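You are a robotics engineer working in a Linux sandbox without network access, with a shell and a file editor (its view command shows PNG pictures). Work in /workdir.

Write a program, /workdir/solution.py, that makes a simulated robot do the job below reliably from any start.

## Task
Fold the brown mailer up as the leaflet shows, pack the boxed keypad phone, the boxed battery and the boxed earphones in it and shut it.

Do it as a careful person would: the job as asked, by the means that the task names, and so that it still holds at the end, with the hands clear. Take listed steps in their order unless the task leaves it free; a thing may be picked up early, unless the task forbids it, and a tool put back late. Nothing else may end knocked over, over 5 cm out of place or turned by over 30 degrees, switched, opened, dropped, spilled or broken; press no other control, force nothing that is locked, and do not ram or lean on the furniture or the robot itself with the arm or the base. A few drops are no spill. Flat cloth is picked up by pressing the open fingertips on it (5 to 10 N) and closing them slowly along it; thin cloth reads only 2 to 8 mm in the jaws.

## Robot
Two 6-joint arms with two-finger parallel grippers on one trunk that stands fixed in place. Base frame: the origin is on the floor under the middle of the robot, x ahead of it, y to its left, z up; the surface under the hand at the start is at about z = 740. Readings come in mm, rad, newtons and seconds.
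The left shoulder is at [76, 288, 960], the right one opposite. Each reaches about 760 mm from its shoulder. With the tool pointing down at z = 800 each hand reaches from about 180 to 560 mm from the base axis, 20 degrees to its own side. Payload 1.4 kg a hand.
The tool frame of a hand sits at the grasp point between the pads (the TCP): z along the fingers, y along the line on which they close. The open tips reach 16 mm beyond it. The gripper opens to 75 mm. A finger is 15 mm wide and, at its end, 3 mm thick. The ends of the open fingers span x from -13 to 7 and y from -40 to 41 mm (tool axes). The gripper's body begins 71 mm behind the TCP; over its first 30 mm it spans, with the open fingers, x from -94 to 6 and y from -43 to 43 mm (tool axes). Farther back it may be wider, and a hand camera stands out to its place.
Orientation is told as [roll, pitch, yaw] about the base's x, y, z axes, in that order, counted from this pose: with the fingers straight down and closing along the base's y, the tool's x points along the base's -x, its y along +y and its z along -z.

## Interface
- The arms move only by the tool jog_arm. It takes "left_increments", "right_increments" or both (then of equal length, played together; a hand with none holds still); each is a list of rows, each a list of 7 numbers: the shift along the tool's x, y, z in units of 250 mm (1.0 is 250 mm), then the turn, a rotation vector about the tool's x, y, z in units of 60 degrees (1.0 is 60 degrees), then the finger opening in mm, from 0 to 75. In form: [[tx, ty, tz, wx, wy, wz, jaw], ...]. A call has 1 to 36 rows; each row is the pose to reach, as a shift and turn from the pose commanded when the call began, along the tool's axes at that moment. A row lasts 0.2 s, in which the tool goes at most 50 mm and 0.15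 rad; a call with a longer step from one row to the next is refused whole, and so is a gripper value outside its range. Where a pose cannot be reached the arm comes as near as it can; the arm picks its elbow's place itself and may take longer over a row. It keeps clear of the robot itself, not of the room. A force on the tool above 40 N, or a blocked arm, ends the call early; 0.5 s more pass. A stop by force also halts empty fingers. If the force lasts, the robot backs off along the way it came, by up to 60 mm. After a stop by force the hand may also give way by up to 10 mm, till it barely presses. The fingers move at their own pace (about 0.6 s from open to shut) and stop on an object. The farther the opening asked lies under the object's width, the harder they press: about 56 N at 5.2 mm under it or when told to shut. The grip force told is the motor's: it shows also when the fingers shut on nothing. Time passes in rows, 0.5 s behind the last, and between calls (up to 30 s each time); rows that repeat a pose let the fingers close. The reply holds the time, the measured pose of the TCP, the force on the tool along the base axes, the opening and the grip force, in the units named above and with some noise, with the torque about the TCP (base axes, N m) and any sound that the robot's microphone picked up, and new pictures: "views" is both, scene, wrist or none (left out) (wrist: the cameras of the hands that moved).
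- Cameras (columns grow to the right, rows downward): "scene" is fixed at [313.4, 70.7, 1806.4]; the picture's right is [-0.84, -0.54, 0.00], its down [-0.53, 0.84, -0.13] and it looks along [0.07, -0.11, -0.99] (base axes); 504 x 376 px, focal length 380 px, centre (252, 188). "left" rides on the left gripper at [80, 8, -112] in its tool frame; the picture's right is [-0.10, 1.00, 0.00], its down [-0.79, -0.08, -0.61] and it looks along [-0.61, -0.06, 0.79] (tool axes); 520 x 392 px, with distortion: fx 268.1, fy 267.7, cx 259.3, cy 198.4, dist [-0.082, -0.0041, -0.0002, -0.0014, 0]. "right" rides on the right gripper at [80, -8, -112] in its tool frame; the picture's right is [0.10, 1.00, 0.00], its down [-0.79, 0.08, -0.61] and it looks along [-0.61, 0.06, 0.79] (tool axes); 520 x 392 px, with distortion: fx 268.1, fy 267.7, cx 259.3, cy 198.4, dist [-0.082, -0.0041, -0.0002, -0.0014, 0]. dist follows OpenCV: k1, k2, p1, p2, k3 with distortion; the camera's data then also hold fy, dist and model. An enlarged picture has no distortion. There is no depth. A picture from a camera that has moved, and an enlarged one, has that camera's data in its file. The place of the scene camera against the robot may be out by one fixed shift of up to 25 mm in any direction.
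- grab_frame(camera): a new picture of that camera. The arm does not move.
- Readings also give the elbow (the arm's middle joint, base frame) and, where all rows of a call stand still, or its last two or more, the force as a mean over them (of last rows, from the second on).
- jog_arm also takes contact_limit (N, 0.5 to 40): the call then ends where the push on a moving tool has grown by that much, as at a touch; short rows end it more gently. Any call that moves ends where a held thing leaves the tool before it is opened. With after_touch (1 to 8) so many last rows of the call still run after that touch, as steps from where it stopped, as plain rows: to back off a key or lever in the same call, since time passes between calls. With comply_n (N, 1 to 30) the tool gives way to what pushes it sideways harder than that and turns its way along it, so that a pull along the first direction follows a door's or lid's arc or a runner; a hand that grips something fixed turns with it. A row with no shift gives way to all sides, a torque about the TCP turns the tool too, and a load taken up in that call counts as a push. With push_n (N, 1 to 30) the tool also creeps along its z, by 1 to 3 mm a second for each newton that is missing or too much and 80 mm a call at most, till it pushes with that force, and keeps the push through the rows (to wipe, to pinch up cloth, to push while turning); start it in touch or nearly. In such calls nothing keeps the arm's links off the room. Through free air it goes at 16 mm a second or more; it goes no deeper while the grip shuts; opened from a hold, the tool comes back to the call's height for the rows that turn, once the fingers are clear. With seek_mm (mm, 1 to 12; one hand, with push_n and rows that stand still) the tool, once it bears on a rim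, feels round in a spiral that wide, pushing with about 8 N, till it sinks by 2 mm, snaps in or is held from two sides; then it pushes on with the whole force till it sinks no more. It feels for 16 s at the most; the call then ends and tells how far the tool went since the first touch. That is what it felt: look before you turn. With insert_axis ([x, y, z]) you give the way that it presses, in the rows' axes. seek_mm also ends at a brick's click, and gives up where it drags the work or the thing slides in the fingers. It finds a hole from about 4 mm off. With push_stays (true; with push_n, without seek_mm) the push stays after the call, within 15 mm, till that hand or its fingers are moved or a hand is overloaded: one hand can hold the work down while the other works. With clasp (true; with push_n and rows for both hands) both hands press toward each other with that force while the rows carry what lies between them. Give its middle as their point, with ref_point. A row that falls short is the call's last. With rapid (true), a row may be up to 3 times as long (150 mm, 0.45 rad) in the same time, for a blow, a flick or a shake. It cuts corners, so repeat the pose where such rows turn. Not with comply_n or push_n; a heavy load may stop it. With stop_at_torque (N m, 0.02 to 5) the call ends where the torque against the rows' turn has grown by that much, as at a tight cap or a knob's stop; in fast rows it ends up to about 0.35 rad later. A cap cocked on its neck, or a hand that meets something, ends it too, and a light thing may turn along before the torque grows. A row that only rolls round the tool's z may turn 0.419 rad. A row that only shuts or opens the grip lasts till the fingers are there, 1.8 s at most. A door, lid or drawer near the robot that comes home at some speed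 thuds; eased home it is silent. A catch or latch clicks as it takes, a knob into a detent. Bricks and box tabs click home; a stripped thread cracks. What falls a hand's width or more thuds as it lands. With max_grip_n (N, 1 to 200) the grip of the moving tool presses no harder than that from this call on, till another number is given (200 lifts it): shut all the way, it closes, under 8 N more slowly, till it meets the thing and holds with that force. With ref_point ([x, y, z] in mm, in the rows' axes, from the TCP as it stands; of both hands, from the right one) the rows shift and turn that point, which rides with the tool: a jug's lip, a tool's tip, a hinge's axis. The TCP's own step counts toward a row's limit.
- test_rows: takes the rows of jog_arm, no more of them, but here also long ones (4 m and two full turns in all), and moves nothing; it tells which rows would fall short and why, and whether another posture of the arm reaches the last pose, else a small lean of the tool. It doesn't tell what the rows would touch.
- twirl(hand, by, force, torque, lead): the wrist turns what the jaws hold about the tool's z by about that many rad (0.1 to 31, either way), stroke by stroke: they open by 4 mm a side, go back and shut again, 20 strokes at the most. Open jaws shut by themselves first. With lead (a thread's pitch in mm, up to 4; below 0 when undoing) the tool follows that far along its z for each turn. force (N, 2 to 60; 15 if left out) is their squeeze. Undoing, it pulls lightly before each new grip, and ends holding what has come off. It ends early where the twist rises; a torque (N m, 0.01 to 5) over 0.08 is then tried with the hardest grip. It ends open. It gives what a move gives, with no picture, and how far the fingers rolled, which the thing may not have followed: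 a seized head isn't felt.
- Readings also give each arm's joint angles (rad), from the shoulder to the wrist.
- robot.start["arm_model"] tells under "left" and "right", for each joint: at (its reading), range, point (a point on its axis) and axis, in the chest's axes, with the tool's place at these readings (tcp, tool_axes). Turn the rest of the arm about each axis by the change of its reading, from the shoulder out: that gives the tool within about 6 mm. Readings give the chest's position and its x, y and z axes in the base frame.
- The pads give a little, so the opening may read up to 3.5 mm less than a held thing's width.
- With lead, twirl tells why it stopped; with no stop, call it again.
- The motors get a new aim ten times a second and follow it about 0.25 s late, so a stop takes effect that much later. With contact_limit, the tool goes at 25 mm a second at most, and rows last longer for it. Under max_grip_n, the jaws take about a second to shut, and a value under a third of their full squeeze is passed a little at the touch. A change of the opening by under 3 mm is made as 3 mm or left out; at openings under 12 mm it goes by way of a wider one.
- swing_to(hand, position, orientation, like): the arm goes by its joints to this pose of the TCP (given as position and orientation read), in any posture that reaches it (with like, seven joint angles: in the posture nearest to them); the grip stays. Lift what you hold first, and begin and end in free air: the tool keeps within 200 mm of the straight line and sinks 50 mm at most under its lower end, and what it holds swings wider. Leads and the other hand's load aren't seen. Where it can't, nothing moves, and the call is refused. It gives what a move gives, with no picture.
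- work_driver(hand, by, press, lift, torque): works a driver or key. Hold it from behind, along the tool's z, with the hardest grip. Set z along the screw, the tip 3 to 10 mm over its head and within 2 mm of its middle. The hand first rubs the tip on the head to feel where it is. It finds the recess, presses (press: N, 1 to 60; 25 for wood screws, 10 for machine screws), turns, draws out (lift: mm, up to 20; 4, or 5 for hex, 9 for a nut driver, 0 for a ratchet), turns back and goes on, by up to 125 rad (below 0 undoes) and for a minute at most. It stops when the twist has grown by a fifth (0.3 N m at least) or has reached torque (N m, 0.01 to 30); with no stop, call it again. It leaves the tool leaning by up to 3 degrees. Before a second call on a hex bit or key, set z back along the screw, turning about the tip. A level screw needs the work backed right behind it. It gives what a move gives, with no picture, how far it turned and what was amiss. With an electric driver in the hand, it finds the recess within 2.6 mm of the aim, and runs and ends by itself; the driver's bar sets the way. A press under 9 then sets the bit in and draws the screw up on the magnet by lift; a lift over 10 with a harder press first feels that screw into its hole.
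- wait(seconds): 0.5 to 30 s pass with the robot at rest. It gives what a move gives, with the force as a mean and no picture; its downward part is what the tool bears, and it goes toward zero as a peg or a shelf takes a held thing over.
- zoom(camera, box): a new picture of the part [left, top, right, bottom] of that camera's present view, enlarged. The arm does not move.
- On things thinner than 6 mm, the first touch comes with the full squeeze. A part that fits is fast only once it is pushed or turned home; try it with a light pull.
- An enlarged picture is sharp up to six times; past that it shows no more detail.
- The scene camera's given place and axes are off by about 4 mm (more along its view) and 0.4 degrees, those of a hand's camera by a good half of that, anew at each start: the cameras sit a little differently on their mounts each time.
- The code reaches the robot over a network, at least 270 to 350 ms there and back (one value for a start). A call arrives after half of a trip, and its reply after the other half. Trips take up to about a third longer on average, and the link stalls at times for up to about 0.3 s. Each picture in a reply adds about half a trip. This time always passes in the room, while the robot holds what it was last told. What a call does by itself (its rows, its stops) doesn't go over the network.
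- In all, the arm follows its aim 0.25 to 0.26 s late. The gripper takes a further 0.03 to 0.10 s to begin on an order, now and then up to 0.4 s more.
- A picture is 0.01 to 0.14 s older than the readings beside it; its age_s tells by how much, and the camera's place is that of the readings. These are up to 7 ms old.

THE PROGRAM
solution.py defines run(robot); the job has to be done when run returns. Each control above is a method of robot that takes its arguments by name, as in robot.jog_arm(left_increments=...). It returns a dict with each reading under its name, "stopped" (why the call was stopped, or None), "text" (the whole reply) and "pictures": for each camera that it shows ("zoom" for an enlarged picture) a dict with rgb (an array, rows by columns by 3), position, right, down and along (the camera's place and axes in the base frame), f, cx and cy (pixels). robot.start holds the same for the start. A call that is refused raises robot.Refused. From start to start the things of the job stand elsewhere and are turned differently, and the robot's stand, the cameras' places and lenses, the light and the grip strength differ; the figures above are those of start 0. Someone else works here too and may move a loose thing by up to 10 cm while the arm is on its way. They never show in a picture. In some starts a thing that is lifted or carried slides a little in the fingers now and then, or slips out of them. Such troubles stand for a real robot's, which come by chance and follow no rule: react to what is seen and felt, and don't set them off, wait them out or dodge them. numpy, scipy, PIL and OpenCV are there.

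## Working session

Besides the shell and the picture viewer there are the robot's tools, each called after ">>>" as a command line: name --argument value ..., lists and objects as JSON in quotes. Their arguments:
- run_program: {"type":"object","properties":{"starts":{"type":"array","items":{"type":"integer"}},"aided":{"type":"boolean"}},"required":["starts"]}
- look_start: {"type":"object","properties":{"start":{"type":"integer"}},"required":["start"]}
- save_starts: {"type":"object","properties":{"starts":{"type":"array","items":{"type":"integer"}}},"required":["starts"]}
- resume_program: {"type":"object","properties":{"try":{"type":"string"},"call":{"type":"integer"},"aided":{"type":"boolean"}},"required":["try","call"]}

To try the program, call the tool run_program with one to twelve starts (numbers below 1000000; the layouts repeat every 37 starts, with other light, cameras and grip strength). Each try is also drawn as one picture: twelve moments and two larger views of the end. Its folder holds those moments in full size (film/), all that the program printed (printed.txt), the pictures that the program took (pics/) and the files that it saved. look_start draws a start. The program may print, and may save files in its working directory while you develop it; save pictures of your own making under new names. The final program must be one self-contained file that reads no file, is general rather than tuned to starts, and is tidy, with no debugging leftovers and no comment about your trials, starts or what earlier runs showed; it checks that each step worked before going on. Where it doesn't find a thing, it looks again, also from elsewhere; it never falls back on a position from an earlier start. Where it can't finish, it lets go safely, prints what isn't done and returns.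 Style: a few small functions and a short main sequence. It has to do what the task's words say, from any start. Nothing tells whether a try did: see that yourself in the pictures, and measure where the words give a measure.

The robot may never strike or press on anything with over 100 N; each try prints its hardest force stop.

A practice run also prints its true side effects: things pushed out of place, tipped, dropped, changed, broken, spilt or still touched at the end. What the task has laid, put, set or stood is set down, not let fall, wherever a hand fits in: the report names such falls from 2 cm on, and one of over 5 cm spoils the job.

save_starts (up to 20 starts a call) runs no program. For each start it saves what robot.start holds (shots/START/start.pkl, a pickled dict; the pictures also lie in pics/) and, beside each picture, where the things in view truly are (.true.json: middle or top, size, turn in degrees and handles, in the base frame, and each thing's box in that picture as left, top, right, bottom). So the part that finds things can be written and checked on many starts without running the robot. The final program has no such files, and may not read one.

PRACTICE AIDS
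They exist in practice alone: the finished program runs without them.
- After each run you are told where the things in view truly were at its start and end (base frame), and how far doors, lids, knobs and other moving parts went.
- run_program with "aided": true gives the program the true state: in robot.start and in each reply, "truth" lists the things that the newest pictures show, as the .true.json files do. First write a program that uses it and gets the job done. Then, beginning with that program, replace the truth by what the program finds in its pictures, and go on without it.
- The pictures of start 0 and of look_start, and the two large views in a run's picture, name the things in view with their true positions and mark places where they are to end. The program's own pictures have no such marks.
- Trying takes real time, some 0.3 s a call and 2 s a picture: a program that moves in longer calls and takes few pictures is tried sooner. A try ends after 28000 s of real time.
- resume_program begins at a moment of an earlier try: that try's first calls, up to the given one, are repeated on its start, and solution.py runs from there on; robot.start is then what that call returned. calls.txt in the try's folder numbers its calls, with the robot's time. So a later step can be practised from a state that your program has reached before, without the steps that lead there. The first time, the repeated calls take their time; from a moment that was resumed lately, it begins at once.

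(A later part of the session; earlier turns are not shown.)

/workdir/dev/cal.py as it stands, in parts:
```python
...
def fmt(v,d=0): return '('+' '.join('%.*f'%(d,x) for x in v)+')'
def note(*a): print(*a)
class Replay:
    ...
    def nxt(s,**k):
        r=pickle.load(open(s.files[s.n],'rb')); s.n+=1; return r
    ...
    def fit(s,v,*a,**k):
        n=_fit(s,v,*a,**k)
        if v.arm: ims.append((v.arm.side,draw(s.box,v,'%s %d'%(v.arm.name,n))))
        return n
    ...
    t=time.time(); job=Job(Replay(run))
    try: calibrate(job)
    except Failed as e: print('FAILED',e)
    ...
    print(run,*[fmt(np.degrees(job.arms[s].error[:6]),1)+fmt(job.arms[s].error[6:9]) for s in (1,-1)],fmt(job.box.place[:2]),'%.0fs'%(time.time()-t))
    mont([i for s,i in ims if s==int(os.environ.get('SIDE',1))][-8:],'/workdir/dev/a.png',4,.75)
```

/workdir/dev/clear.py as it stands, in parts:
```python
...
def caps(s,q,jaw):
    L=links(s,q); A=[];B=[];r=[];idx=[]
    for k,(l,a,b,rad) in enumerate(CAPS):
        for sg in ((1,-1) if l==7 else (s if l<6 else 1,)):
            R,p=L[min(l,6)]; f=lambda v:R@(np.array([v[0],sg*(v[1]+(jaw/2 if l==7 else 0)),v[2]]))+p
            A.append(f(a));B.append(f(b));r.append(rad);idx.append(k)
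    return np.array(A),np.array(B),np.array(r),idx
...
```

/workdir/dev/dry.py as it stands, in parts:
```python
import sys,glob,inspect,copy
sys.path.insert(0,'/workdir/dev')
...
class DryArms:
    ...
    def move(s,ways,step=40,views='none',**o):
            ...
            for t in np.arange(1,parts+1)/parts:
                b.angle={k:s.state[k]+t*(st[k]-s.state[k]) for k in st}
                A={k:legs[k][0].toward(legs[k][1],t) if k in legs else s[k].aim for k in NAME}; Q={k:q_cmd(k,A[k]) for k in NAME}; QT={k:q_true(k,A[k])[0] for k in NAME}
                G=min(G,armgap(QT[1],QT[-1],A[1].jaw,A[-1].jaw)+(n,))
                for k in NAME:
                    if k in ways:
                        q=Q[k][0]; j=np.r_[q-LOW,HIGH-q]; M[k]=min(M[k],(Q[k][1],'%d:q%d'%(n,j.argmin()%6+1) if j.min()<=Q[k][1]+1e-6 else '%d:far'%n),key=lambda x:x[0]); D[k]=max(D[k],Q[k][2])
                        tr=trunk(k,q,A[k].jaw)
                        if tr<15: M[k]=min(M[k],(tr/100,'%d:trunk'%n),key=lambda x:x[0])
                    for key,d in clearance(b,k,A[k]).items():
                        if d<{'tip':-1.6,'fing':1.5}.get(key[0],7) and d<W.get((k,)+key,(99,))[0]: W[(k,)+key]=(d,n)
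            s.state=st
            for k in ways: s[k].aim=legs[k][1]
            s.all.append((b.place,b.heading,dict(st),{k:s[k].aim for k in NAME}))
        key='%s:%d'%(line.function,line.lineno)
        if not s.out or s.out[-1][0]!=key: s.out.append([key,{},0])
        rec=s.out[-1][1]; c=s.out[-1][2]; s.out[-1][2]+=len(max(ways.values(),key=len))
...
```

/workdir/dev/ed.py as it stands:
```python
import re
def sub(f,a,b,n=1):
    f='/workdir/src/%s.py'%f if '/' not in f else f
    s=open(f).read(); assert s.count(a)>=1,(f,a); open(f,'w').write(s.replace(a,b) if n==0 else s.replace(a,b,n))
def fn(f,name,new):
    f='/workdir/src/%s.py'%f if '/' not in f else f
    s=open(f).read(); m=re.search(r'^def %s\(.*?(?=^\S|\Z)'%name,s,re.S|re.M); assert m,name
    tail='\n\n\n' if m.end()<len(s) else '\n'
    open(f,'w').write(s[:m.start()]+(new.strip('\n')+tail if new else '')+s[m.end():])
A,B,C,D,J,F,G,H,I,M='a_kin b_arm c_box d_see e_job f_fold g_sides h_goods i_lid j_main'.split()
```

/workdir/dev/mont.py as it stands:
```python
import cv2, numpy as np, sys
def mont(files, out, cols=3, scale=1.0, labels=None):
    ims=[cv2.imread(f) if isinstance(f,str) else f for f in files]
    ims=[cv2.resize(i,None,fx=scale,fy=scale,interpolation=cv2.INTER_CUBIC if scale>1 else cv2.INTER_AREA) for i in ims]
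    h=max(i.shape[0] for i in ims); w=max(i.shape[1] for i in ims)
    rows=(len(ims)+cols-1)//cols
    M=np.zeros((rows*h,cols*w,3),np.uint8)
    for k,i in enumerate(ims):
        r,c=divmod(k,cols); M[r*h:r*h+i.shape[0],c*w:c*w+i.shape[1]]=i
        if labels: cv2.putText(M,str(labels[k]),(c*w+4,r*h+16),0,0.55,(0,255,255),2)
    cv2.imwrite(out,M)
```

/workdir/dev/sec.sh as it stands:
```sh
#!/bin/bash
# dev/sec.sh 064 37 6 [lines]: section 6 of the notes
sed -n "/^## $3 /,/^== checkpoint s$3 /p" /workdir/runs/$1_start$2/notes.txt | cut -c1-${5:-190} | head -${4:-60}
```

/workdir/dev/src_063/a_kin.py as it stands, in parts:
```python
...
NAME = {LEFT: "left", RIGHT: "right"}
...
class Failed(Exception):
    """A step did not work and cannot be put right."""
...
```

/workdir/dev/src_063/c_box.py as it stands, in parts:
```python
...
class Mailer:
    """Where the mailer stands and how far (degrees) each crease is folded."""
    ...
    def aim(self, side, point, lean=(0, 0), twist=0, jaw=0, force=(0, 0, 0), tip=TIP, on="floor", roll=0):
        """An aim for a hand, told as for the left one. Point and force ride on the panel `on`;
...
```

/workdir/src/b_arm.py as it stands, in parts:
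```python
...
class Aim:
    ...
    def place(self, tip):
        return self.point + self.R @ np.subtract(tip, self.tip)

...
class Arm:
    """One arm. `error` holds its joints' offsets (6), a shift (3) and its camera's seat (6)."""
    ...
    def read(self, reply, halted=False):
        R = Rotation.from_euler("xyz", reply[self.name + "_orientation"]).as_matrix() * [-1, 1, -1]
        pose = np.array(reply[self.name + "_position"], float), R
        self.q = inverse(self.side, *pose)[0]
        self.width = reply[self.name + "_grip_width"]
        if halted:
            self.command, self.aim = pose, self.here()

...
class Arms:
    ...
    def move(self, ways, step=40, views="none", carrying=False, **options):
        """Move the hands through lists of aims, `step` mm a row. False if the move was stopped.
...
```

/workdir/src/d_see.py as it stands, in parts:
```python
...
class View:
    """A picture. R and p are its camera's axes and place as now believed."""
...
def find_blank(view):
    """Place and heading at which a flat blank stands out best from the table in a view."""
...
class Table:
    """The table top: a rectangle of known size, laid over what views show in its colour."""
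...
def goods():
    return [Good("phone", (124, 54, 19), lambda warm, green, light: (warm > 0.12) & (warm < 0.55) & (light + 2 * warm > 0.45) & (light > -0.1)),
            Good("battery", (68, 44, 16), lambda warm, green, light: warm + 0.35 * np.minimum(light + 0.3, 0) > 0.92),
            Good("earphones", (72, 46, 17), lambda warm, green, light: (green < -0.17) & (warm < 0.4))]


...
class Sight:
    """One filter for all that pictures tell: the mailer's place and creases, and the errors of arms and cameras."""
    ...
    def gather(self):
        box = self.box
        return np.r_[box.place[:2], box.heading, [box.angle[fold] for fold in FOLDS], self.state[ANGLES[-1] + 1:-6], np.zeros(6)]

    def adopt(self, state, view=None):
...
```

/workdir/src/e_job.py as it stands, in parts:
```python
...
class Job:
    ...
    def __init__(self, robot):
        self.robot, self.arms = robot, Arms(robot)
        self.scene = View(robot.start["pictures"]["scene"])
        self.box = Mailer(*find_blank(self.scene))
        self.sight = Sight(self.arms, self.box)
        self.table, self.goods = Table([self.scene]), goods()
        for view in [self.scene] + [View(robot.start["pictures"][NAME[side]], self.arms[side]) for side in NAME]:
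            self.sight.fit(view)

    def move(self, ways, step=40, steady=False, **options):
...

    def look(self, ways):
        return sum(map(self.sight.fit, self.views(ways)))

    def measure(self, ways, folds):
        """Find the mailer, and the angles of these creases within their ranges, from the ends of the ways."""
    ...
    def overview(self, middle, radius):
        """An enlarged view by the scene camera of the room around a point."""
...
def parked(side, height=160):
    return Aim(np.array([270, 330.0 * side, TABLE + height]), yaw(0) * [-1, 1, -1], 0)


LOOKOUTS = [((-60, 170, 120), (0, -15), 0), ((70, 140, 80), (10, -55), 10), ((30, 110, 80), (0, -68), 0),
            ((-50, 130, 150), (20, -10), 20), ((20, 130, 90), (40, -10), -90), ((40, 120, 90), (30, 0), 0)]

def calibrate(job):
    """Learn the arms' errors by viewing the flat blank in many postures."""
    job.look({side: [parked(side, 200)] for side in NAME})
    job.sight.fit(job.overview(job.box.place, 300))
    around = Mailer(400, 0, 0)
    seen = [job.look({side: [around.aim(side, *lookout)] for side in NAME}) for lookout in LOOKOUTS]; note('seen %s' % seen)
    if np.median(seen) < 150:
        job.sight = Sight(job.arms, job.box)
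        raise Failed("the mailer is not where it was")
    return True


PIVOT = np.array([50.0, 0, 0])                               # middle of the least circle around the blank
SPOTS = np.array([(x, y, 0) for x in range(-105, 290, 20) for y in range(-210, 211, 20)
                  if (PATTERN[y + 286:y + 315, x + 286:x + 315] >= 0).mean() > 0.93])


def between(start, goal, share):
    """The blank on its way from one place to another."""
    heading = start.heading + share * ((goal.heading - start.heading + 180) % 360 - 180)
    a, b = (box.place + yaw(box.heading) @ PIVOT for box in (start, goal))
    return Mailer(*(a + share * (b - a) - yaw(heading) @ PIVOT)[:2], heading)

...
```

```bash
cd /workdir && cat > dev/cal2.py <<'E'
import sys; sys.path.insert(0,'/workdir/dev')
from cal import *
for run in sys.argv[1:]:
    R=Replay(run); arms=Arms(R); scene=View(R.start['pictures']['scene']); found=find_blank(scene)
    def pair(r):
        for s in NAME: arms[s].read(r)
        return [View(r['pictures'][NAME[s]],arms[s]) for s in NAME]
    P=[R.nxt() for _ in range(8)]; over=View(P[1]['pictures']['zoom']); V=[pair(r) for r in P[2:]+P[:1]]
    out=[]; t=time.time()
    for first in range(7):
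        box=Mailer(*found); S=Sight(arms,box); S.fit(scene); S.fit(over)
        n=np.array([[S.fit(v) for v in p] for p in V[first:]+V[:first]]); out.append((n.sum(),n,[arms[s].error.copy() for s in NAME],box.place.copy()))
    b=max(out,key=lambda o:o[0])
    print(run,' '.join('%d/%d'%tuple(o[1].sum(0)) for o in out),'med',np.median(b[1],0),*[fmt(np.degrees(e[:6]),1)+fmt(e[6:9]) for e in b[2]],fmt(b[3][:2]),'%.0fs'%(time.time()-t))
E
python dev/cal2.py 064:39 064:37 064:38 064:42 064:45 064:46 064:49 064:54 064:56 064:57 064:68 064:71 2>&1 | grep -v Warn
```

```text
064:39 1362/1364 1364/1365 1368/1363 1363/1361 1363/1363 1364/1357 1363/1358 med [169. 208.] (0.3 -0.1 0.2 -2.1 0.4 -1.3)(-6 -4 1) (-0.3 -0.4 0.6 1.4 0.8 -0.2)(5 1 -1) (453 71) 5s
064:37 1533/1550 1536/1549 1536/908 1536/1550 1535/1548 1536/1548 1535/1547 med [242. 225.] (-0.1 -0.2 0.5 -3.1 -0.4 -0.1)(-9 -2 2) (0.4 -0.3 0.4 1.3 2.3 2.5)(8 2 -1) (557 -80) 5s
064:38 1359/1334 1360/1331 1361/1333 1363/1332 1362/1333 1362/1334 1361/1333 med [195. 187.] (-0.4 0.1 0.1 2.2 -0.6 0.8)(2 -1 -1) (1.0 -0.1 0.1 0.7 2.3 2.4)(-2 -1 -1) (410 194) 5s
064:42 1317/1323 1318/1326 1317/1326 1318/1323 1317/1324 1318/1324 1316/1323 med [162. 171.] (0.1 -0.2 0.2 0.6 1.8 1.5)(5 -0 -1) (0.3 -0.1 0.3 -3.6 1.1 3.7)(-10 2 3) (319 31) 5s
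064:45 1429/1607 1429/1604 1430/1603 1427/1603 1429/1605 1430/1603 1429/1605 med [199. 225.] (0.5 -0.1 -0.2 -3.3 0.4 1.3)(-5 -1 0) (-0.7 -0.2 0.3 -0.4 -1.1 -1.1)(6 -0 -0) (432 -13) 5s
064:46 1187/1103 1188/1107 1188/1106 1187/1104 1189/1104 1186/1105 1187/1105 med [143. 166.] (-0.5 -0.5 0.4 1.9 -0.6 -4.0)(9 -1 -3) (0.6 0.1 -0.3 -2.5 0.4 -3.8)(-9 3 1) (388 105) 4s
064:49 1403/1457 1403/1462 1403/1460 1406/1452 1406/1453 1404/1450 1412/1451 med [183. 224.] (-0.4 -0.2 0.2 0.1 0.3 -1.4)(-3 0 -1) (0.4 -0.0 -0.2 1.2 0.1 0.8)(3 2 -2) (399 83) 4s
064:54 1464/1335 1463/1336 233/1337 1465/1337 1463/1335 1463/1335 1465/1335 med [205. 200.] (0.1 -0.2 -0.0 2.1 1.8 2.0)(-1 0 -1) (0.3 -0.4 0.8 0.3 -0.5 -1.4)(1 2 0) (410 -137) 4s
064:56 1406/1560 1408/1561 1407/1559 1406/1557 1405/1559 1404/1558 1404/1559 med [203. 219.] (0.3 -0.4 0.5 -0.4 2.2 -1.3)(7 -2 0) (-0.1 -0.2 0.8 -5.8 -1.2 -3.1)(-10 4 4) (508 56) 5s
064:57 1551/1539 1552/1540 1551/1539 1552/1540 1552/1540 1552/1541 1549/1541 med [245. 237.] (-0.1 0.1 0.2 2.1 0.1 2.6)(8 -1 -0) (-0.3 -0.3 0.5 -2.0 -1.8 -2.2)(-4 -3 0) (478 -58) 5s
064:68 1697/1595 1697/1595 1698/1596 1698/1595 1697/1596 1697/1597 1696/1596 med [235. 222.] (-0.4 0.1 0.2 3.4 -0.6 2.4)(1 2 -1) (-0.2 -0.5 0.6 3.3 -1.0 -0.6)(4 -0 -2) (454 -3) 4s
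064:71 1079/1046 1079/1046 1079/1043 1080/1041 1080/1042 1079/1044 1080/1045 med [148. 156.] (0.9 -0.2 0.6 -0.3 2.3 -3.5)(0 -4 2) (-0.6 -0.1 0.5 1.3 -0.1 3.1)(4 2 -0) (244 32) 4s
```

```bash
cd /workdir/dev && cp -r ../src src_064 && cat > /tmp/e.py <<'E'
from ed import *
sub(J,'''        self.table, self.goods = Table([self.scene]), goods()
        for view in [self.scene] + [View(robot.start["pictures"][NAME[side]], self.arms[side]) for side in NAME]:
            self.sight.fit(view)
''','''        self.table, self.goods = Table([self.scene]), goods()
''')
sub(J,'''    def look(self, ways):
        return sum(map(self.sight.fit, self.views(ways)))

''','')
fn(J,'calibrate','''
def calibrate(job):
    """Learn the arms' errors by viewing the flat blank in many postures.
    The first view can mislead the filter, so each is tried as the first."""
    def learn(first):
        box.place[0], box.place[1], box.heading = found
        job.sight = Sight(job.arms, box)
        job.sight.fit(before)
        return np.array([[job.sight.fit(view) for view in pair] for pair in views[first:] + views[:first]])
    box, around = job.box, Mailer(400, 0, 0)
    job.move({side: [parked(side, 200)] for side in NAME})
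    before = job.overview(box.place, 340)
    found = find_blank(before)
    views = [job.views({side: [around.aim(side, *lookout)] for side in NAME}) for lookout in LOOKOUTS]
    views.append(job.views({side: [parked(side, 200)] for side in NAME}))
    seen = learn(max(range(len(views)), key=lambda first: learn(first).sum())); note('seen %s' % seen.T.tolist())
    if np.median(seen, 0).min() > 70 and job.sight.fit(job.overview(box.place, 340), 4) > 150:
        return True
    job.sight = Sight(job.arms, box)
    job.sight.adopt(job.sight.gather())
    raise Failed("the mailer is not where it was")
''')
E
python /tmp/e.py; grep -n "job.look\|\.look(" ../src/*.py; grep -h "found" ../runs/064*/notes.txt | awk '{print $3}' | sort -n | uniq -c | head -12 | tr '\n' ' '
```

```text
../src/e_job.py:83:    job.look({side: [parked(side, 200)] for side in NAME})
../src/e_job.py:86:    seen = [job.look({side: [around.aim(side, *lookout)] for side in NAME}) for lookout in LOOKOUTS]; note('seen %s' % seen)
      7 0       7 the       1 134       1 142       2 143       2 144       1 174       1 180       1 223       2 224       2 226       1 229 Traceback (most recent call last):
  File "/tmp/e.py", line 1, in <module>
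    from ed import *
ModuleNotFoundError: No module named 'ed'
```

```bash
cd /workdir/dev && sed -i 's/job.sight.fit(job.overview(box.place, 340), 4) > 150:/job.sight.fit(job.overview(box.place, 340), 4) > 0.6 * job.sight.fit(before, 4):/' /tmp/e.py && PYTHONPATH=. python /tmp/e.py && sed -n '/^def calibrate/,/^PIVOT/p' ../src/e_job.py | tail -12; cd ..; dev/sec.sh 064 45 3 30 200; dev/sec.sh 064 56 3 24 200
```

```text
    found = find_blank(before)
    views = [job.views({side: [around.aim(side, *lookout)] for side in NAME}) for lookout in LOOKOUTS]
    views.append(job.views({side: [parked(side, 200)] for side in NAME}))
    seen = learn(max(range(len(views)), key=lambda first: learn(first).sum())); note('seen %s' % seen.T.tolist())
    if np.median(seen, 0).min() > 70 and job.sight.fit(job.overview(box.place, 340), 4) > 0.6 * job.sight.fit(before, 4):
        return True
    job.sight = Sight(job.arms, box)
    job.sight.adopt(job.sight.gather())
    raise Failed("the mailer is not where it was")


PIVOT = np.array([50.0, 0, 0])                               # middle of the least circle around the blank
## 3 raising the front wall
120  see 330 (404.7 -8.4) 7.7 /(396 -4) 8 fro=1.0/None
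123  see 266 (445.3 -7.9) 2.9 /(437 -4) 3 fro=6.4/None
130  see 189 (444.0 -9.0) 3.3 /(436 -4) 3 feL=14.0/15.2
134 3 l(-109 94 11) F(0.4 -3.5 2.8) w75 M(436 -4) h3 t0 feL=21.4 bac=84.2 fro=10.6 beR=-16.3 lid=0.2 rL=-0.1
154 pried l(-71 91 47) F(3.7 -6.7 3.4) w75 M(439 -4) h2 t0 feL=44.7 fro=69.9
156  see 114 (447.1 -8.5) 2.0 /(439 -4) 2 fro=46.8/35.6 feL=15.2/24.0
  ! 158 left hand out of reach row 7 (row 7: the arm would meet the robot's body; short by 11.0 mm and 0.052 rad)
158 TROUBLE an arm met something unforeseen @raise_wall:1009 push_front:987 move:649 l(-117 167 27) F(0.0 0.0 0.0) r(31 25 33) F(0.0 -0.0 0.0) M(439 -3) h2 t0 feL=23.9 fro=35.6
168  see 224 (447.0 -7.2) 2.0 /(439 -3) 2 
168 found 224 (447.0 -7.2) 2.0  beL=-16.2
169  see 305 (447.6 -7.2) 2.1 /(439 -3) 2 fro=35.6/None
  ! 171 left hand out of reach row 8 (row 8: the arm would meet the robot's body; short by 4.0 mm and 0.017 rad)
171 TROUBLE an arm met something unforeseen @raise_wall:1009 push_front:987 move:649 l(-124 167 13) F(0.0 0.0 0.0) r(28 24 28) F(0.0 -0.0 0.0)  
181  see 226 (446.7 -7.1) 2.0 /(439 -3) 2 
181 found 226 (446.7 -7.1) 2.0  
182  see 312 (447.6 -7.3) 2.1 /(439 -3) 2 fro=35.2/None
  ! 184 left hand out of reach row 8 (row 8: the arm would meet the robot's body; short by 6.0 mm and 0.035 rad)
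184 TROUBLE an arm met something unforeseen @raise_wall:1009 push_front:987 move:649 l(-123 169 13) F(0.0 0.0 0.0) r(31 27 31) F(0.0 -0.0 0.0)  
  ! 186 left hand out of reach row 1 (row 1: the arm would meet the robot's body; short by 15.0 mm and 0.0 rad)
194  see 224 (446.6 -7.5) 2.0 /(439 -3) 2 
194 found 224 (446.6 -7.5) 2.0  
195  see 313 (447.7 -7.2) 2.0 /(439 -3) 2 fro=35.3/None
  ! 197 left hand out of reach row 8 (row 8: the arm would meet the robot's body; short by 7.0 mm and 0.035 rad)
197 TROUBLE an arm met something unforeseen @raise_wall:1009 push_front:987 move:649 l(-125 169 11) F(0.0 0.0 0.0) r(28 24 31) F(0.0 -0.0 0.0)  
207  see 226 (446.4 -7.4) 2.0 /(439 -3) 2 
207 found 226 (446.4 -7.4) 2.0  
208  see 313 (447.5 -7.0) 2.1 /(439 -3) 2 fro=35.4/None
  ! 210 left hand out of reach row 8 (row 8: the arm would meet the robot's body; short by 9.0 mm and 0.035 rad)
210 TROUBLE an arm met something unforeseen @raise_wall:1009 push_front:987 move:649 l(-123 168 14) F(0.0 0.0 0.0) r(33 24 29) F(0.0 -0.0 0.0)  
## 3 raising the front wall
134  see 263 (383.6 -3.1) 6.0 /(375 -7) 6 fro=54.0/None
137  see 222 (447.7 -8.4) 1.5 /(436 -13) 2 fro=52.0/None
  ! 139 left hand out of reach row 7 (row 7: the arm would meet the robot's body; short by 3.0 mm and 0.017 rad)
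139 TROUBLE an arm met something unforeseen @raise_wall:1009 push_front:987 move:649 l(-114 167 27) F(0.0 0.0 0.0) r(27 26 31) F(0.0 -0.0 0.0) M(436 -13) h2 t0 bac=81.8 lid=0.2 beR=-14.2 rL=-0.1
  ! 141 left hand out of reach row 1 (row 1: the arm would meet the robot's body; short by 15.0 mm and 0.0 rad)
149  see 134 (444.8 -8.0) 1.9 /(436 -13) 2 
149 found 134 (444.8 -8.0) 1.9  
150  see 307 (444.9 -8.4) 2.0 /(436 -13) 2 fro=1.8/None
157  see 96 (444.4 -7.1) 2.2 /(436 -13) 2 feL=0.0/14.3
164  see 94 (444.3 -7.3) 2.2 /(436 -13) 2 feL=-0.3/33.3
171  see 96 (444.4 -7.2) 2.3 /(436 -13) 2 feL=0.0/37.2
178  see 97 (444.9 -6.7) 2.3 /(436 -13) 2 feL=0.0/38.5
179 TROUBLE an ear does not come off the table @raise_wall:1006 loosen_ear:908 l(-82 191 68) F(0.2 -0.0 0.9) w75 r(1 45 33) F(-0.7 0.4 1.7)  feL=38.5
189  see 143 (445.8 -8.0) 2.2 /(436 -13) 2 
189 found 143 (445.8 -8.0) 2.2  
190  see 291 (445.4 -7.6) 2.2 /(436 -13) 2 fro=42.4/None
  ! 192 left hand out of reach row 7 (row 7: the arm would meet the robot's body; short by 22.0 mm and 0.105 rad)
192 TROUBLE an arm met something unforeseen @raise_wall:1009 push_front:987 move:649 l(-113 172 31) F(0.0 0.0 0.0) r(32 26 30) F(0.0 -0.0 0.0)  
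202  see 142 (445.7 -7.8) 2.2 /(436 -13) 2 
202 found 142 (445.7 -7.8) 2.2  beL=-14.1
203  see 285 (445.5 -7.5) 2.2 /(436 -13) 2 fro=42.6/None
  ! 205 left hand out of reach row 7 (row 7: the arm would meet the robot's body; short by 19.0 mm and 0.087 rad)
205 TROUBLE an arm met something unforeseen @raise_wall:1009 push_front:987 move:649 l(-115 169 29) F(0.0 0.0 0.0) r(30 25 30) F(0.0 -0.0 0.0)  
```

```bash
cd /workdir; cat dev/clear.py; cat dev/x23.py
```

```text
# offline clearance model; exec'd after the src files
from scipy.ndimage import distance_transform_edt as _edt
_F={}
for _k,_o in OUTLINES.items():
    _m=np.zeros((1200,1400),'u1'); cv2.fillPoly(_m,[np.round((_o+[300,300])*2*16).astype('i4')],1,8,4); _F[_k]=(_edt(1-_m)/2).astype('f4')
def _cloud():
    C={}
    P=[]
    for z in np.r_[16:-20:-2.,-20:-58:-3.]:
        xb=np.interp(z,[-58,-47,-35,-20,0,16],[-94,-92,-55,-37,-17,-4.5]); th=np.interp(z,[-58,-55,-20,0,16],[24,24,10,5,2.5])
        for x in np.linspace(xb,7,max(4,int((7-xb)/4))): P+=[(x,0,z),(x,th,z)]
        for y in np.linspace(0,th,max(2,int(th/3))): P+=[(xb,y,z),(7,y,z)]
    P=np.array(P); C['tip']=P[P[:,2]>=8]; C['fing']=P[P[:,2]<8]
    g=np.mgrid[-94:7.1:20j,-45:45:19j,-85:-60:6j].reshape(3,-1).T
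    C['body']=g[(abs(g[:,0]+43.5)>50)|(abs(g[:,1])>44)|(g[:,2]>-61)]
    a=np.linspace(0,2*np.pi,28,endpoint=False)
    C['motor']=np.array([(-44+30*np.cos(t),30*np.sin(t),z) for t in a for z in np.arange(-200,-85,6.)])
    C['cam']=np.r_[[(x,y,-121+z) for x in np.arange(-14,70,4.) for y in(-7,7) for z in(-6,6)],np.mgrid[66:96:7j,-18:18:7j,-136:-106:7j].reshape(3,-1).T]
    return C
CLOUD=_cloud()
def links(side,q):
    P=np.array([[60,300,919],[80,300,960],[80,300,1224],[20,300,1469],[-19.5,300,1543],[20,264.7,1543.]])*[1,side,1]
    A=np.array([[0,0,-side],[0,1,0],[0,1,0],[0,1,0],[-side,0,0],[0,1,0.]]); R=np.eye(3); p=np.zeros(3); out=[]
    for i,r in enumerate(rot(A*q[:,None])):
        p=p+R@(P[i]-r@P[i]); R=R@r; out.append((R,R@P[i]+p))
    t,T=forward(side,q)[:2]; return out+[(T,t)]
CAPS=[(1,(0,0,0),(0,0,264),36),(2,(0,-20,0),(0,20,0),38),(2,(-58,0,40),(-60,0,230),32),(3,(0,-15,0),(0,15,0),34),(3,(-50,0,20),(-50,0,74),28),(3,(-65,0,74),(-20,0,74),30),
 (5,(0,50,0),(0,-35,0),31),(6,(-80,-32,-72),(-80,32,-72),16),(6,(-44,-32,-72),(-44,32,-72),16),(6,(-7,-32,-72),(-7,32,-72),16),(6,(-80,0,-95),(-80,0,-85),18),(6,(0,0,-121),(78,0,-121),8),(6,(80,0,-121),(80,0,-120),15),
 (7,(0,1,12),(-3,10,-55),5),(7,(-5,2,10),(-50,12,-42),6),(7,(-85,12,-56),(-3,12,-56),12)]
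def caps(s,q,jaw):
    L=links(s,q); A=[];B=[];r=[];idx=[]
    for k,(l,a,b,rad) in enumerate(CAPS):
        for sg in ((1,-1) if l==7 else (s if l<6 else 1,)):
            R,p=L[min(l,6)]; f=lambda v:R@(np.array([v[0],sg*(v[1]+(jaw/2 if l==7 else 0)),v[2]]))+p
            A.append(f(a));B.append(f(b));r.append(rad);idx.append(k)
    return np.array(A),np.array(B),np.array(r),idx
def segdist(A,B,C,D):
    u=(B-A)[:,None];v=(D-C)[None];w=A[:,None]-C[None]
    a=(u*u).sum(-1);b=(u*v).sum(-1);c=(v*v).sum(-1);d=(u*w).sum(-1);e=(v*w).sum(-1)
    s=np.clip((b*e-c*d)/(a*c-b*b+1e-6),0,1);t=np.clip((b*s+e)/c,0,1);s=np.clip((b*t-d)/a,0,1)
    return np.linalg.norm(w+s[...,None]*u-t[...,None]*v,axis=-1)
def armgap(ql,qr,jl,jr):
    A,B,r,i=caps(1,ql,jl);E,F,s,j=caps(-1,qr,jr);d=segdist(A,B,E,F)-r[:,None]-s[None]
    k=np.unravel_index(d.argmin(),d.shape);return d.min(),i[k[0]],j[k[1]]
def trunk(side,q,jaw):
    A,B,r,i=caps(side,q,jaw); P=A[4:]+(B-A)[4:]*np.linspace(0,1,6)[:,None,None]
    return (np.hypot(np.maximum(P[...,0]-163,0),np.maximum(P[...,2]-875,0))-r[4:]).min()
def q_true(side,a): return inverse(side,a.place((0,0,0)),a.R)
def q_cmd(side,a):
    q,m=q_true(side,a); p,R,P,A=forward(side,q); dq=np.cross(A,a.point-P)@np.array(a.force,float)/STIFFNESS
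    q=q+dq; return q,min(m,*(q-LOW),*(HIGH-q)),abs(dq).max()
def short(k): return ''.join(w[0] for w in k[0].split())+{0:k[0][1:3],1:'L',-1:'R'}[k[1]]
_C={}
def clearance(box,side,a,arm=True):
    """{(part,panel):distance}"""
    X=[];lab=[];rad=[];p=a.place((0,0,0))
    for n,P in CLOUD.items():
        if n in('tip','fing'): P=P+[0,a.jaw/2,0]; P=np.r_[P,P*[1,-1,1]]
        X.append(P@a.R.T+p); lab.append(n); rad.append(np.zeros(len(P)))
    if arm:
        A,B,r,i=caps(side,q_true(side,a)[0],0); t=np.linspace(0,1,12)[:,None,None]
        X.append((A[:7]+(B-A)[:7]*t).reshape(-1,3)); lab.append('arm'); rad.append(np.tile(r[:7],12))
    ends=np.r_[0,np.cumsum([len(x) for x in X])[:-1]]; X=(np.concatenate(X)-box.place)@yaw(box.heading); rad=np.concatenate(rad)
    out={(n,'table'):d for n,d in zip(lab,np.minimum.reduceat(X[:,2]-rad,ends))}
    key=tuple(box.angle.values())
    if _C.get('k')!=key: _C.update(k=key,F={k:box.frame(*k) for k in OUTLINES})
    FR=_C['F']
    for k in OUTLINES:
        R,p=FR[k]; Y=(X-p)@R; I=np.clip(np.round((Y[:,:2]+300)*2).astype(int),0,[1399,1199])
        d2=_F[k][I[:,1],I[:,0]]; d=np.hypot(d2,np.maximum(abs(Y[:,2]-1.5)-1.5,0))-rad
        for n,v,s,e in zip(lab,np.minimum.reduceat(d,ends),ends,np.r_[ends[1:],len(d)]):
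            if v<1.5 and n!='arm':
                groups=[np.arange(s,e)]
                if n in('tip','fing'):
                    a1,a2=len(CLOUD['tip']),len(CLOUD['fing']); groups=[np.r_[j*a1:(j+1)*a1,2*a1+j*a2:2*a1+(j+1)*a2] for j in (0,1)]
                    if a.jaw<1: groups=[np.concatenate(groups)]
                for g in groups:
                    w=Y[g,2][d2[g]==0]-1.5
                    if len(w) and d[g[(g>=s)&(g<e)]].min()<1.5: v=min(v,-min(w.max(),-w.min())-1.5)
            out[n,short(k)]=v
    return out
def draw(box,aims,views=((200,25),(270,5),(180,5),(180,89)),size=380,scale=.8,mid=(0,0,70)):
    ims=[]
    for az,el in views:
        d=-np.array([np.cos(np.radians(az))*np.cos(np.radians(el)),np.sin(np.radians(az))*np.cos(np.radians(el)),np.sin(np.radians(el))]); r=unit(np.cross(d,UP)); V=np.c_[r,np.cross(d,r),d]
        pts=[];col=[]
        for n,(k,o) in enumerate(OUTLINES.items()):
            R,p=box.frame(*k); yy,xx=np.nonzero(_F[k][::2,::2]==0); P=np.c_[xx-300,yy-300,xx*0+1.5]@R.T+p
            pts.append(P); col.append(np.tile(np.array([90,140,190])*(.55+.45*abs(R[:,2]@unit([.3,.5,.8])))+[n%3*14,n%2*14,0],(len(P),1)))
        for side,a in aims.items():
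            for n,P in CLOUD.items():
                if n in('tip','fing'): P=P+[0,a.jaw/2,0]; P=np.r_[P,P*[1,-1,1]]
                P=(P@a.R.T+a.place((0,0,0))-box.place)@yaw(box.heading); pts.append(P); col.append(np.tile({'tip':(0,0,255),'fing':(0,150,0) if side>0 else (200,0,0)}.get(n,(90,90,90)),(len(P),1)))
        P=(np.concatenate(pts)-mid)@V; col=np.concatenate(col); o=np.argsort(-P[:,2]); I=np.round(P[o,:2]*scale+size/2).astype(int); ok=((I>=0)&(I<size-1)).all(1)
        im=np.full((size,size,3),255,'u1'); I=I[ok]; c=col[o][ok]
        im[np.c_[I[:,1],I[:,1]+1,I[:,1],I[:,1]+1].ravel(),np.c_[I[:,0],I[:,0],I[:,0]+1,I[:,0]+1].ravel()]=np.repeat(c,4,0); ims.append(im)
    return ims
def camview(box,side,a,scale=.6):
    p=a.place((0,0,0))+a.R@[80,8*side,-112]; R=a.R@np.array([[-.1*side,1,0],[-.79,-.08*side,-.61],[-.61,-.06*side,.79]]).T
    v=View.__new__(View); v.R,v.p=R,p; v.lens=dict(f=268,cx=259,cy=198,dist=[-.082,0,0,0,0])
    im=np.zeros((392,520,3),'u1'); im[:]=(160,120,80); pts=[];col=[]
    for n,(k,o) in enumerate(OUTLINES.items()):
        Rk,pk=box.frame(*k); yy,xx=np.nonzero(_F[k]==0); P=(np.c_[xx/2-300,yy/2-300,xx*0+1.5]@Rk.T+pk)@yaw(box.heading).T+box.place
        pts.append(P); col.append(np.tile(np.array([70,120,170])*(.55+.45*abs(Rk[:,2]@unit([.3,.5,.8])))+[n%3*14,n%2*14,0],(len(P),1)))
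    for n in('tip','fing','body'):
        P=CLOUD[n]
        if n!='body': P=P+[0,a.jaw/2,0]; P=np.r_[P,P*[1,-1,1]]
        P=(P[:,None]+np.random.uniform(-2,2,(1,40,3))).reshape(-1,3)
        pts.append(P@a.R.T+a.place((0,0,0))); col.append(np.full((len(P),3),40))
    P=np.concatenate(pts); col=np.concatenate(col); z=(P-p)@R[:,2]; o=np.argsort(-z); o=o[z[o]>10]; r,c=v.project(P[o]); r=r.round().astype(int); c=c.round().astype(int); ok=(r>=0)&(r<391)&(c>=0)&(c<519)
    r,c=r[ok],c[ok]; im[np.c_[r,r+1,r,r+1].ravel(),np.c_[c,c,c+1,c+1].ravel()]=np.repeat(col[o][ok],4,0)
    return cv2.resize(im,None,fx=scale,fy=scale,interpolation=cv2.INTER_AREA)
def main(job):
    b=job.box
    def at(g): b.place=g.place+np.r_[OFF[:2],0]; b.heading=g.heading+OFF[2]
    at(FLAT); job.move({s:[aside(job,s)] for s in NAME}); job.move({RIGHT:[gate(job,RIGHT)]})
    b.angle[ear(BACK,1)]=12; pry(job,BACK); b.angle[BACK]=26; push_back(job); b.angle[BACK]=55; push_back(job); b.angle[BACK]=85
    at(WORK); job.move({s:[aside(job,s)] for s in NAME}); job.move({RIGHT:[gate(job,RIGHT)]}); b.angle[ear(FRONT,1)]=12; pry(job,FRONT); b.angle[FRONT]=36; push_front(job); b.angle[FRONT]=90
    at(NEAR)
    for s in NAME:
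        b.angle.update({ear(BACK,s):-14,ear(FRONT,s):-36}); hold_front(job,-s); b.angle[BACK]=80
        for wall, below, postures in EAR_STROKES: bend(job, s, ear(wall, s), (74 * END[wall], 139), postures, 1.5, 25 + 5 * END[wall])
        let_go(job,-s); job.move({s:[aside(job,s)] for s in NAME})
    for s in NAME:
        hold_front(job,-s); b.angle[BACK]=80; square_back(job,s); lift_side(job,s); b.angle.update({('outer',s):24,('rim',s):5}); roll_side(job,s); pinch_side(job,s); let_go(job,-s); job.move({s:[aside(job,s)] for s in NAME}); seat_tabs(job,s,5); job.move({s:[aside(job,s)] for s in NAME})
    b.angle[TUCK]=0; job.measure=lambda w,f:job.move(w); fold_tuck(job); b.angle[TUCK]=76
    for s in NAME: fold_wing(job,s); b.angle['wing',s]=86
    job.move({s:[above(job,s)] for s in NAME}); tuck_in(job)
import os
OFF=eval(os.environ.get('OFF','0,0,0'))
```

```bash
cd /workdir; sed -i 's/if tr<15: M\[k\]=min(M\[k\],(tr\/100,/if tr<float(os.environ.get("TR",15)): M[k]=min(M[k],(tr\/1000-1,/; s/^import sys,glob,inspect,copy/import sys,glob,inspect,copy,os/' dev/dry.py; TR=50 ./dry x23 2>&1 | sed 's/m-0\.9/T9/g' | grep -o "^[a-z_]*:[0-9]*\|[lr] [mT][-0-9.]*\[[^]]*trunk[^]]*\]" | tr '\n' ' ' | sed 's/\([a-z_]*:[0-9]*\) \([lr] \)/\n\1 \2/g' | grep trunk | cut -c1-60; cat > /tmp/a.py <<'E'
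import pickle,sys,numpy as np
sys.path.insert(0,'/workdir/dev')
from dry import *
for s,ns in ((45,(158,171,184,197)),(56,(139,192,205))):
  L={r['n']:r for r in pickle.load(open('runs/064_start%d/log.pkl'%s,'rb'))}
  for n in ns:
    a=Arm(1,L[n]); A,B,r,i=caps(1,a.q,0); P=A+(B-A)*np.linspace(0,1,6)[:,None,None]
    d=(np.hypot(np.maximum(P[...,0]-163,0),np.maximum(P[...,2]-875,0))-r).min(0); k=4+d[4:].argmin()
    print(s,n,L[n]['left_position'],a.q,'clear %.0f cap %d'%(d[k],i[k]),A[k],B[k])
E
python /tmp/a.py
```

```text
push_back:166 r T97[0:trunk+3] 
push_back:168 r T97[0:trunk+0] 
pry:132 l T96[3:trunk+0] 
pry:133 l T95[0:trunk+0] pry:134 pry:135 
push_front:187 l T98[0:trunk+0] 
push_front:188 l T97[0:trunk+0] push_front:190 push_front:19
45 158 [308.8, 168.1, 769.9] [ 0.22  0.29  2.84 -0.61  1.34  1.01] clear 13 cap 12 [191.18 154.97 853.77] [191.68 154.62 852.97]
45 171 [302.0, 168.0, 754.4] [ 0.23  0.47  2.93 -0.91  1.37  1.26] clear 14 cap 12 [191.98 141.53 845.16] [192.52 141.21 844.38]
45 184 [302.6, 169.9, 755.1] [ 0.21  0.45  2.92 -0.88  1.36  1.23] clear 14 cap 12 [192.32 144.43 845.82] [192.85 144.1  845.04]
45 197 [301.4, 170.0, 753.4] [ 0.2   0.47  2.91 -0.88  1.34  1.23] clear 14 cap 12 [191.94 146.39 845.6 ] [192.46 146.04 844.82]
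56 139 [313.0, 158.0, 780.1] [ 0.25  0.27  2.85 -0.67  1.33  1.01] clear 12 cap 12 [189.91 151.17 856.54] [190.45 150.78 855.79]
56 192 [310.0, 162.5, 784.6] [ 0.18  0.28  2.88 -0.7   1.25  1.07] clear 12 cap 12 [190.45 156.14 866.5 ] [190.98 155.72 865.77]
56 205 [308.4, 160.4, 782.5] [ 0.2   0.29  2.88 -0.71  1.26  1.09] clear 12 cap 12 [189.63 152.56 865.41] [190.16 152.15 864.67]
```

```bash
cd /workdir; cat > /tmp/a.py <<'E'
import sys; sys.path.insert(0,'/workdir/dev')
from cal import *
ims=[]
for n,c in ((137,'left'),(137,'right'),(157,'left'),(178,'left')):
    r=pickle.load(open('runs/064_start56/p%04d.pkl'%n,'rb')); v=View(r['pictures'][c])
    ims.append(np.ascontiguousarray(r['pictures'][c]['rgb'][...,::-1]))
    w=cv2.applyColorMap(np.uint8(np.clip(v.warmth/0.8,0,1)*255),cv2.COLORMAP_JET)
    for y in range(30,392,60):
        for x in range(20,520,70): cv2.putText(w,'%.2f'%v.warmth[y,x],(x-10,y),0,.5,(0,0,0) if .2<v.warmth[y,x]<.7 else (255,255,255),2)
    ims.append(w)
mont(ims[::2]+ims[1::2],'dev/a.png',4,.8)
E
python /tmp/a.py
```

```text
(no output)
```

View /workdir/dev/a.png

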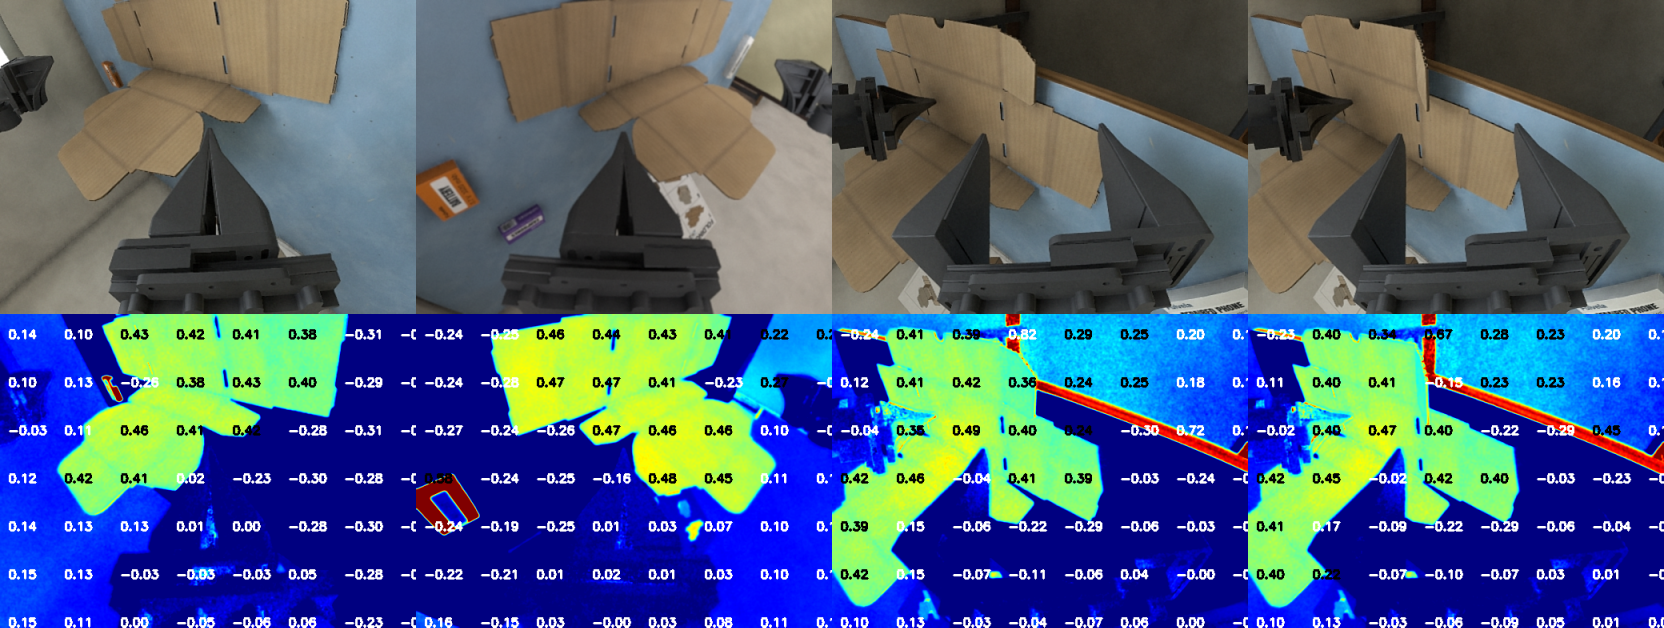

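```bash
cd /workdir; python dev/side.py 063; echo; python dev/side.py 064
```

```text
t0 ul b84 f90 | 90 b82 r84 i13 | 130 b83 r85 i49 | 160 b84 r89 i72 | 7 b84 r68 i112 | up o51 r51 on r53 push r53 on r53 push r51 on r54 push r43
12 ul b85 f90 | 90 b85 r86 i12 | 130 b87 r98 i36 | 160 b87 r98 i61 | 7 b87 r73 i107 | up o90 r79 CC on r81 push r82
12 ur b88 f90 | 90 b88 r89 i9 | 130 b88 r98 i34 | 160 b88 r99 i59 | 7 b88 r74 i106 | up o90 r80 CC on r82 push r83

37 ul b84 f90 | 90 b82 r68 i24 | 130 b84 r90 i46 | 160 b86 r97 i65 | 14 b86 r76 i94 | hut b86 r77 i94 w16 | lid b86 r76 i94 w16 z20 | up o51 r54
38 ul b81 f90 | 90 b82 r63 i29 | 130 b83 r86 i48 | 160 b85 r93 i68 | 14 b85 r71 i104 | hut b85 r70 i105 w13 | lid b85 r70 i105 w13 z16 | up o90 r70
42 ul b84 f90 | 90 b82 r64 i27 | 130 b83 r87 i48 | 160 b85 r93 i68 | 14 b85 r71 i103 | hut b85 r69 i111 w9 | lid b85 r71 i109 w9 z21 | up o90 r75 CC on r81 push r82
42 ur b88 f90 | 90 b88 r82 i12 | 130 b88 r96 i37 | 160 b88 r99 i60 | 14 b88 r70 i106 | hut b88 r70 i107 w12 | lid b88 r70 i107 w12 z12 | up o90 r70 on r70 push r70 on r70 push r70 on r70 push r70 on r70 push r88
46 ul b82 f89 | 90 b82 r65 i26 | 130 b83 r84 i54 | 160 b84 r91 i68 | 14 b84 r71 i104 | hut b84 r70 i105 w13 | lid b84 r70 i105 w13 z16 | up o90 r70 on r70 push r69 on r53 push r46
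46 ul b88 f90 | 90 b88 r55 i67 | 130 b88 r56 i67
46 ul b88 f90 | 90 b88 r29 i97 | 130 b88 r24 i79 | 160 b88 r22 i78 | 14 b88 r20 i76 | hut b88 r20 i75 w3 | lid b88 r20 i75 w3 z16 | up o27 r18
49 ul b80 f90 | 90 b81 r75 i17 | 130 b82 r77 i57 | 160 b82 r78 i83 | 14 b83 r73 i100 | hut b83 r72 i101 w14 | lid b83 r70 i110 w9 z4 | up o51 r44
54 ul b82 f90 | 90 b82 r65 i28 | 130 b84 r83 i54 | 160 b85 r92 i69 | 14 b84 r70 i104 | hut b84 r70 i105 w12 | lid b84 r70 i105 w13 z17 | up o90 r70 on r70 push r42 on r53 push r51
54 ul b87 f90 | 90 b87 r39 i85 | 130 b87 r39 i85
54 ul b87 f90 | 90 b87 r38 i85 | 130 b87 r38 i85
57 ul b84 f90 | 90 b82 r66 i26 | 130 b84 r84 i50 | 160 b85 r92 i68 | 14 b85 r71 i104 | hut b85 r70 i110 w9 | lid b85 r70 i110 w9 z21 | up o77 r50
68 ul b82 f90 | 90 b82 r64 i26 | 130 b84 r82 i52 | 160 b85 r93 i67 | 14 b85 r70 i107 | hut b85 r69 i111 w9 CC | lid b87 r80 i100 w9 z19 | up o90 r80 on r80 push r81
68 ur b88 f90 | 90 b88 r85 i10 | 130 b88 r98 i33 | 160 b88 r99 i61 CC | 14 b88 r80 i99 | hut b88 r81 i99 w9 | lid b88 r81 i99 w9 z18 | up o90 r81 on r81 push r83 | up o90 r81
71 ul b83 f89 | 90 b83 r86 i12 | 130 b84 r90 i43 | 160 b86 r98 i61 | 14 b86 r69 i109 | hut b86 r70 i110 w9 | lid b86 r80 i100 w9 z20 | up o90 r80 CC on r81 push r82
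71 ur b88 f89 | 90 b88 r88 i8 | 130 b88 r99 i32 | 160 b88 r98 i61 CC | 14 b88 r80 i99 | hut b88 r81 i99 w9 | lid b88 r83 i97 w9 z13 | up o90 r83 on r83 push r86 | up o90 r82
```

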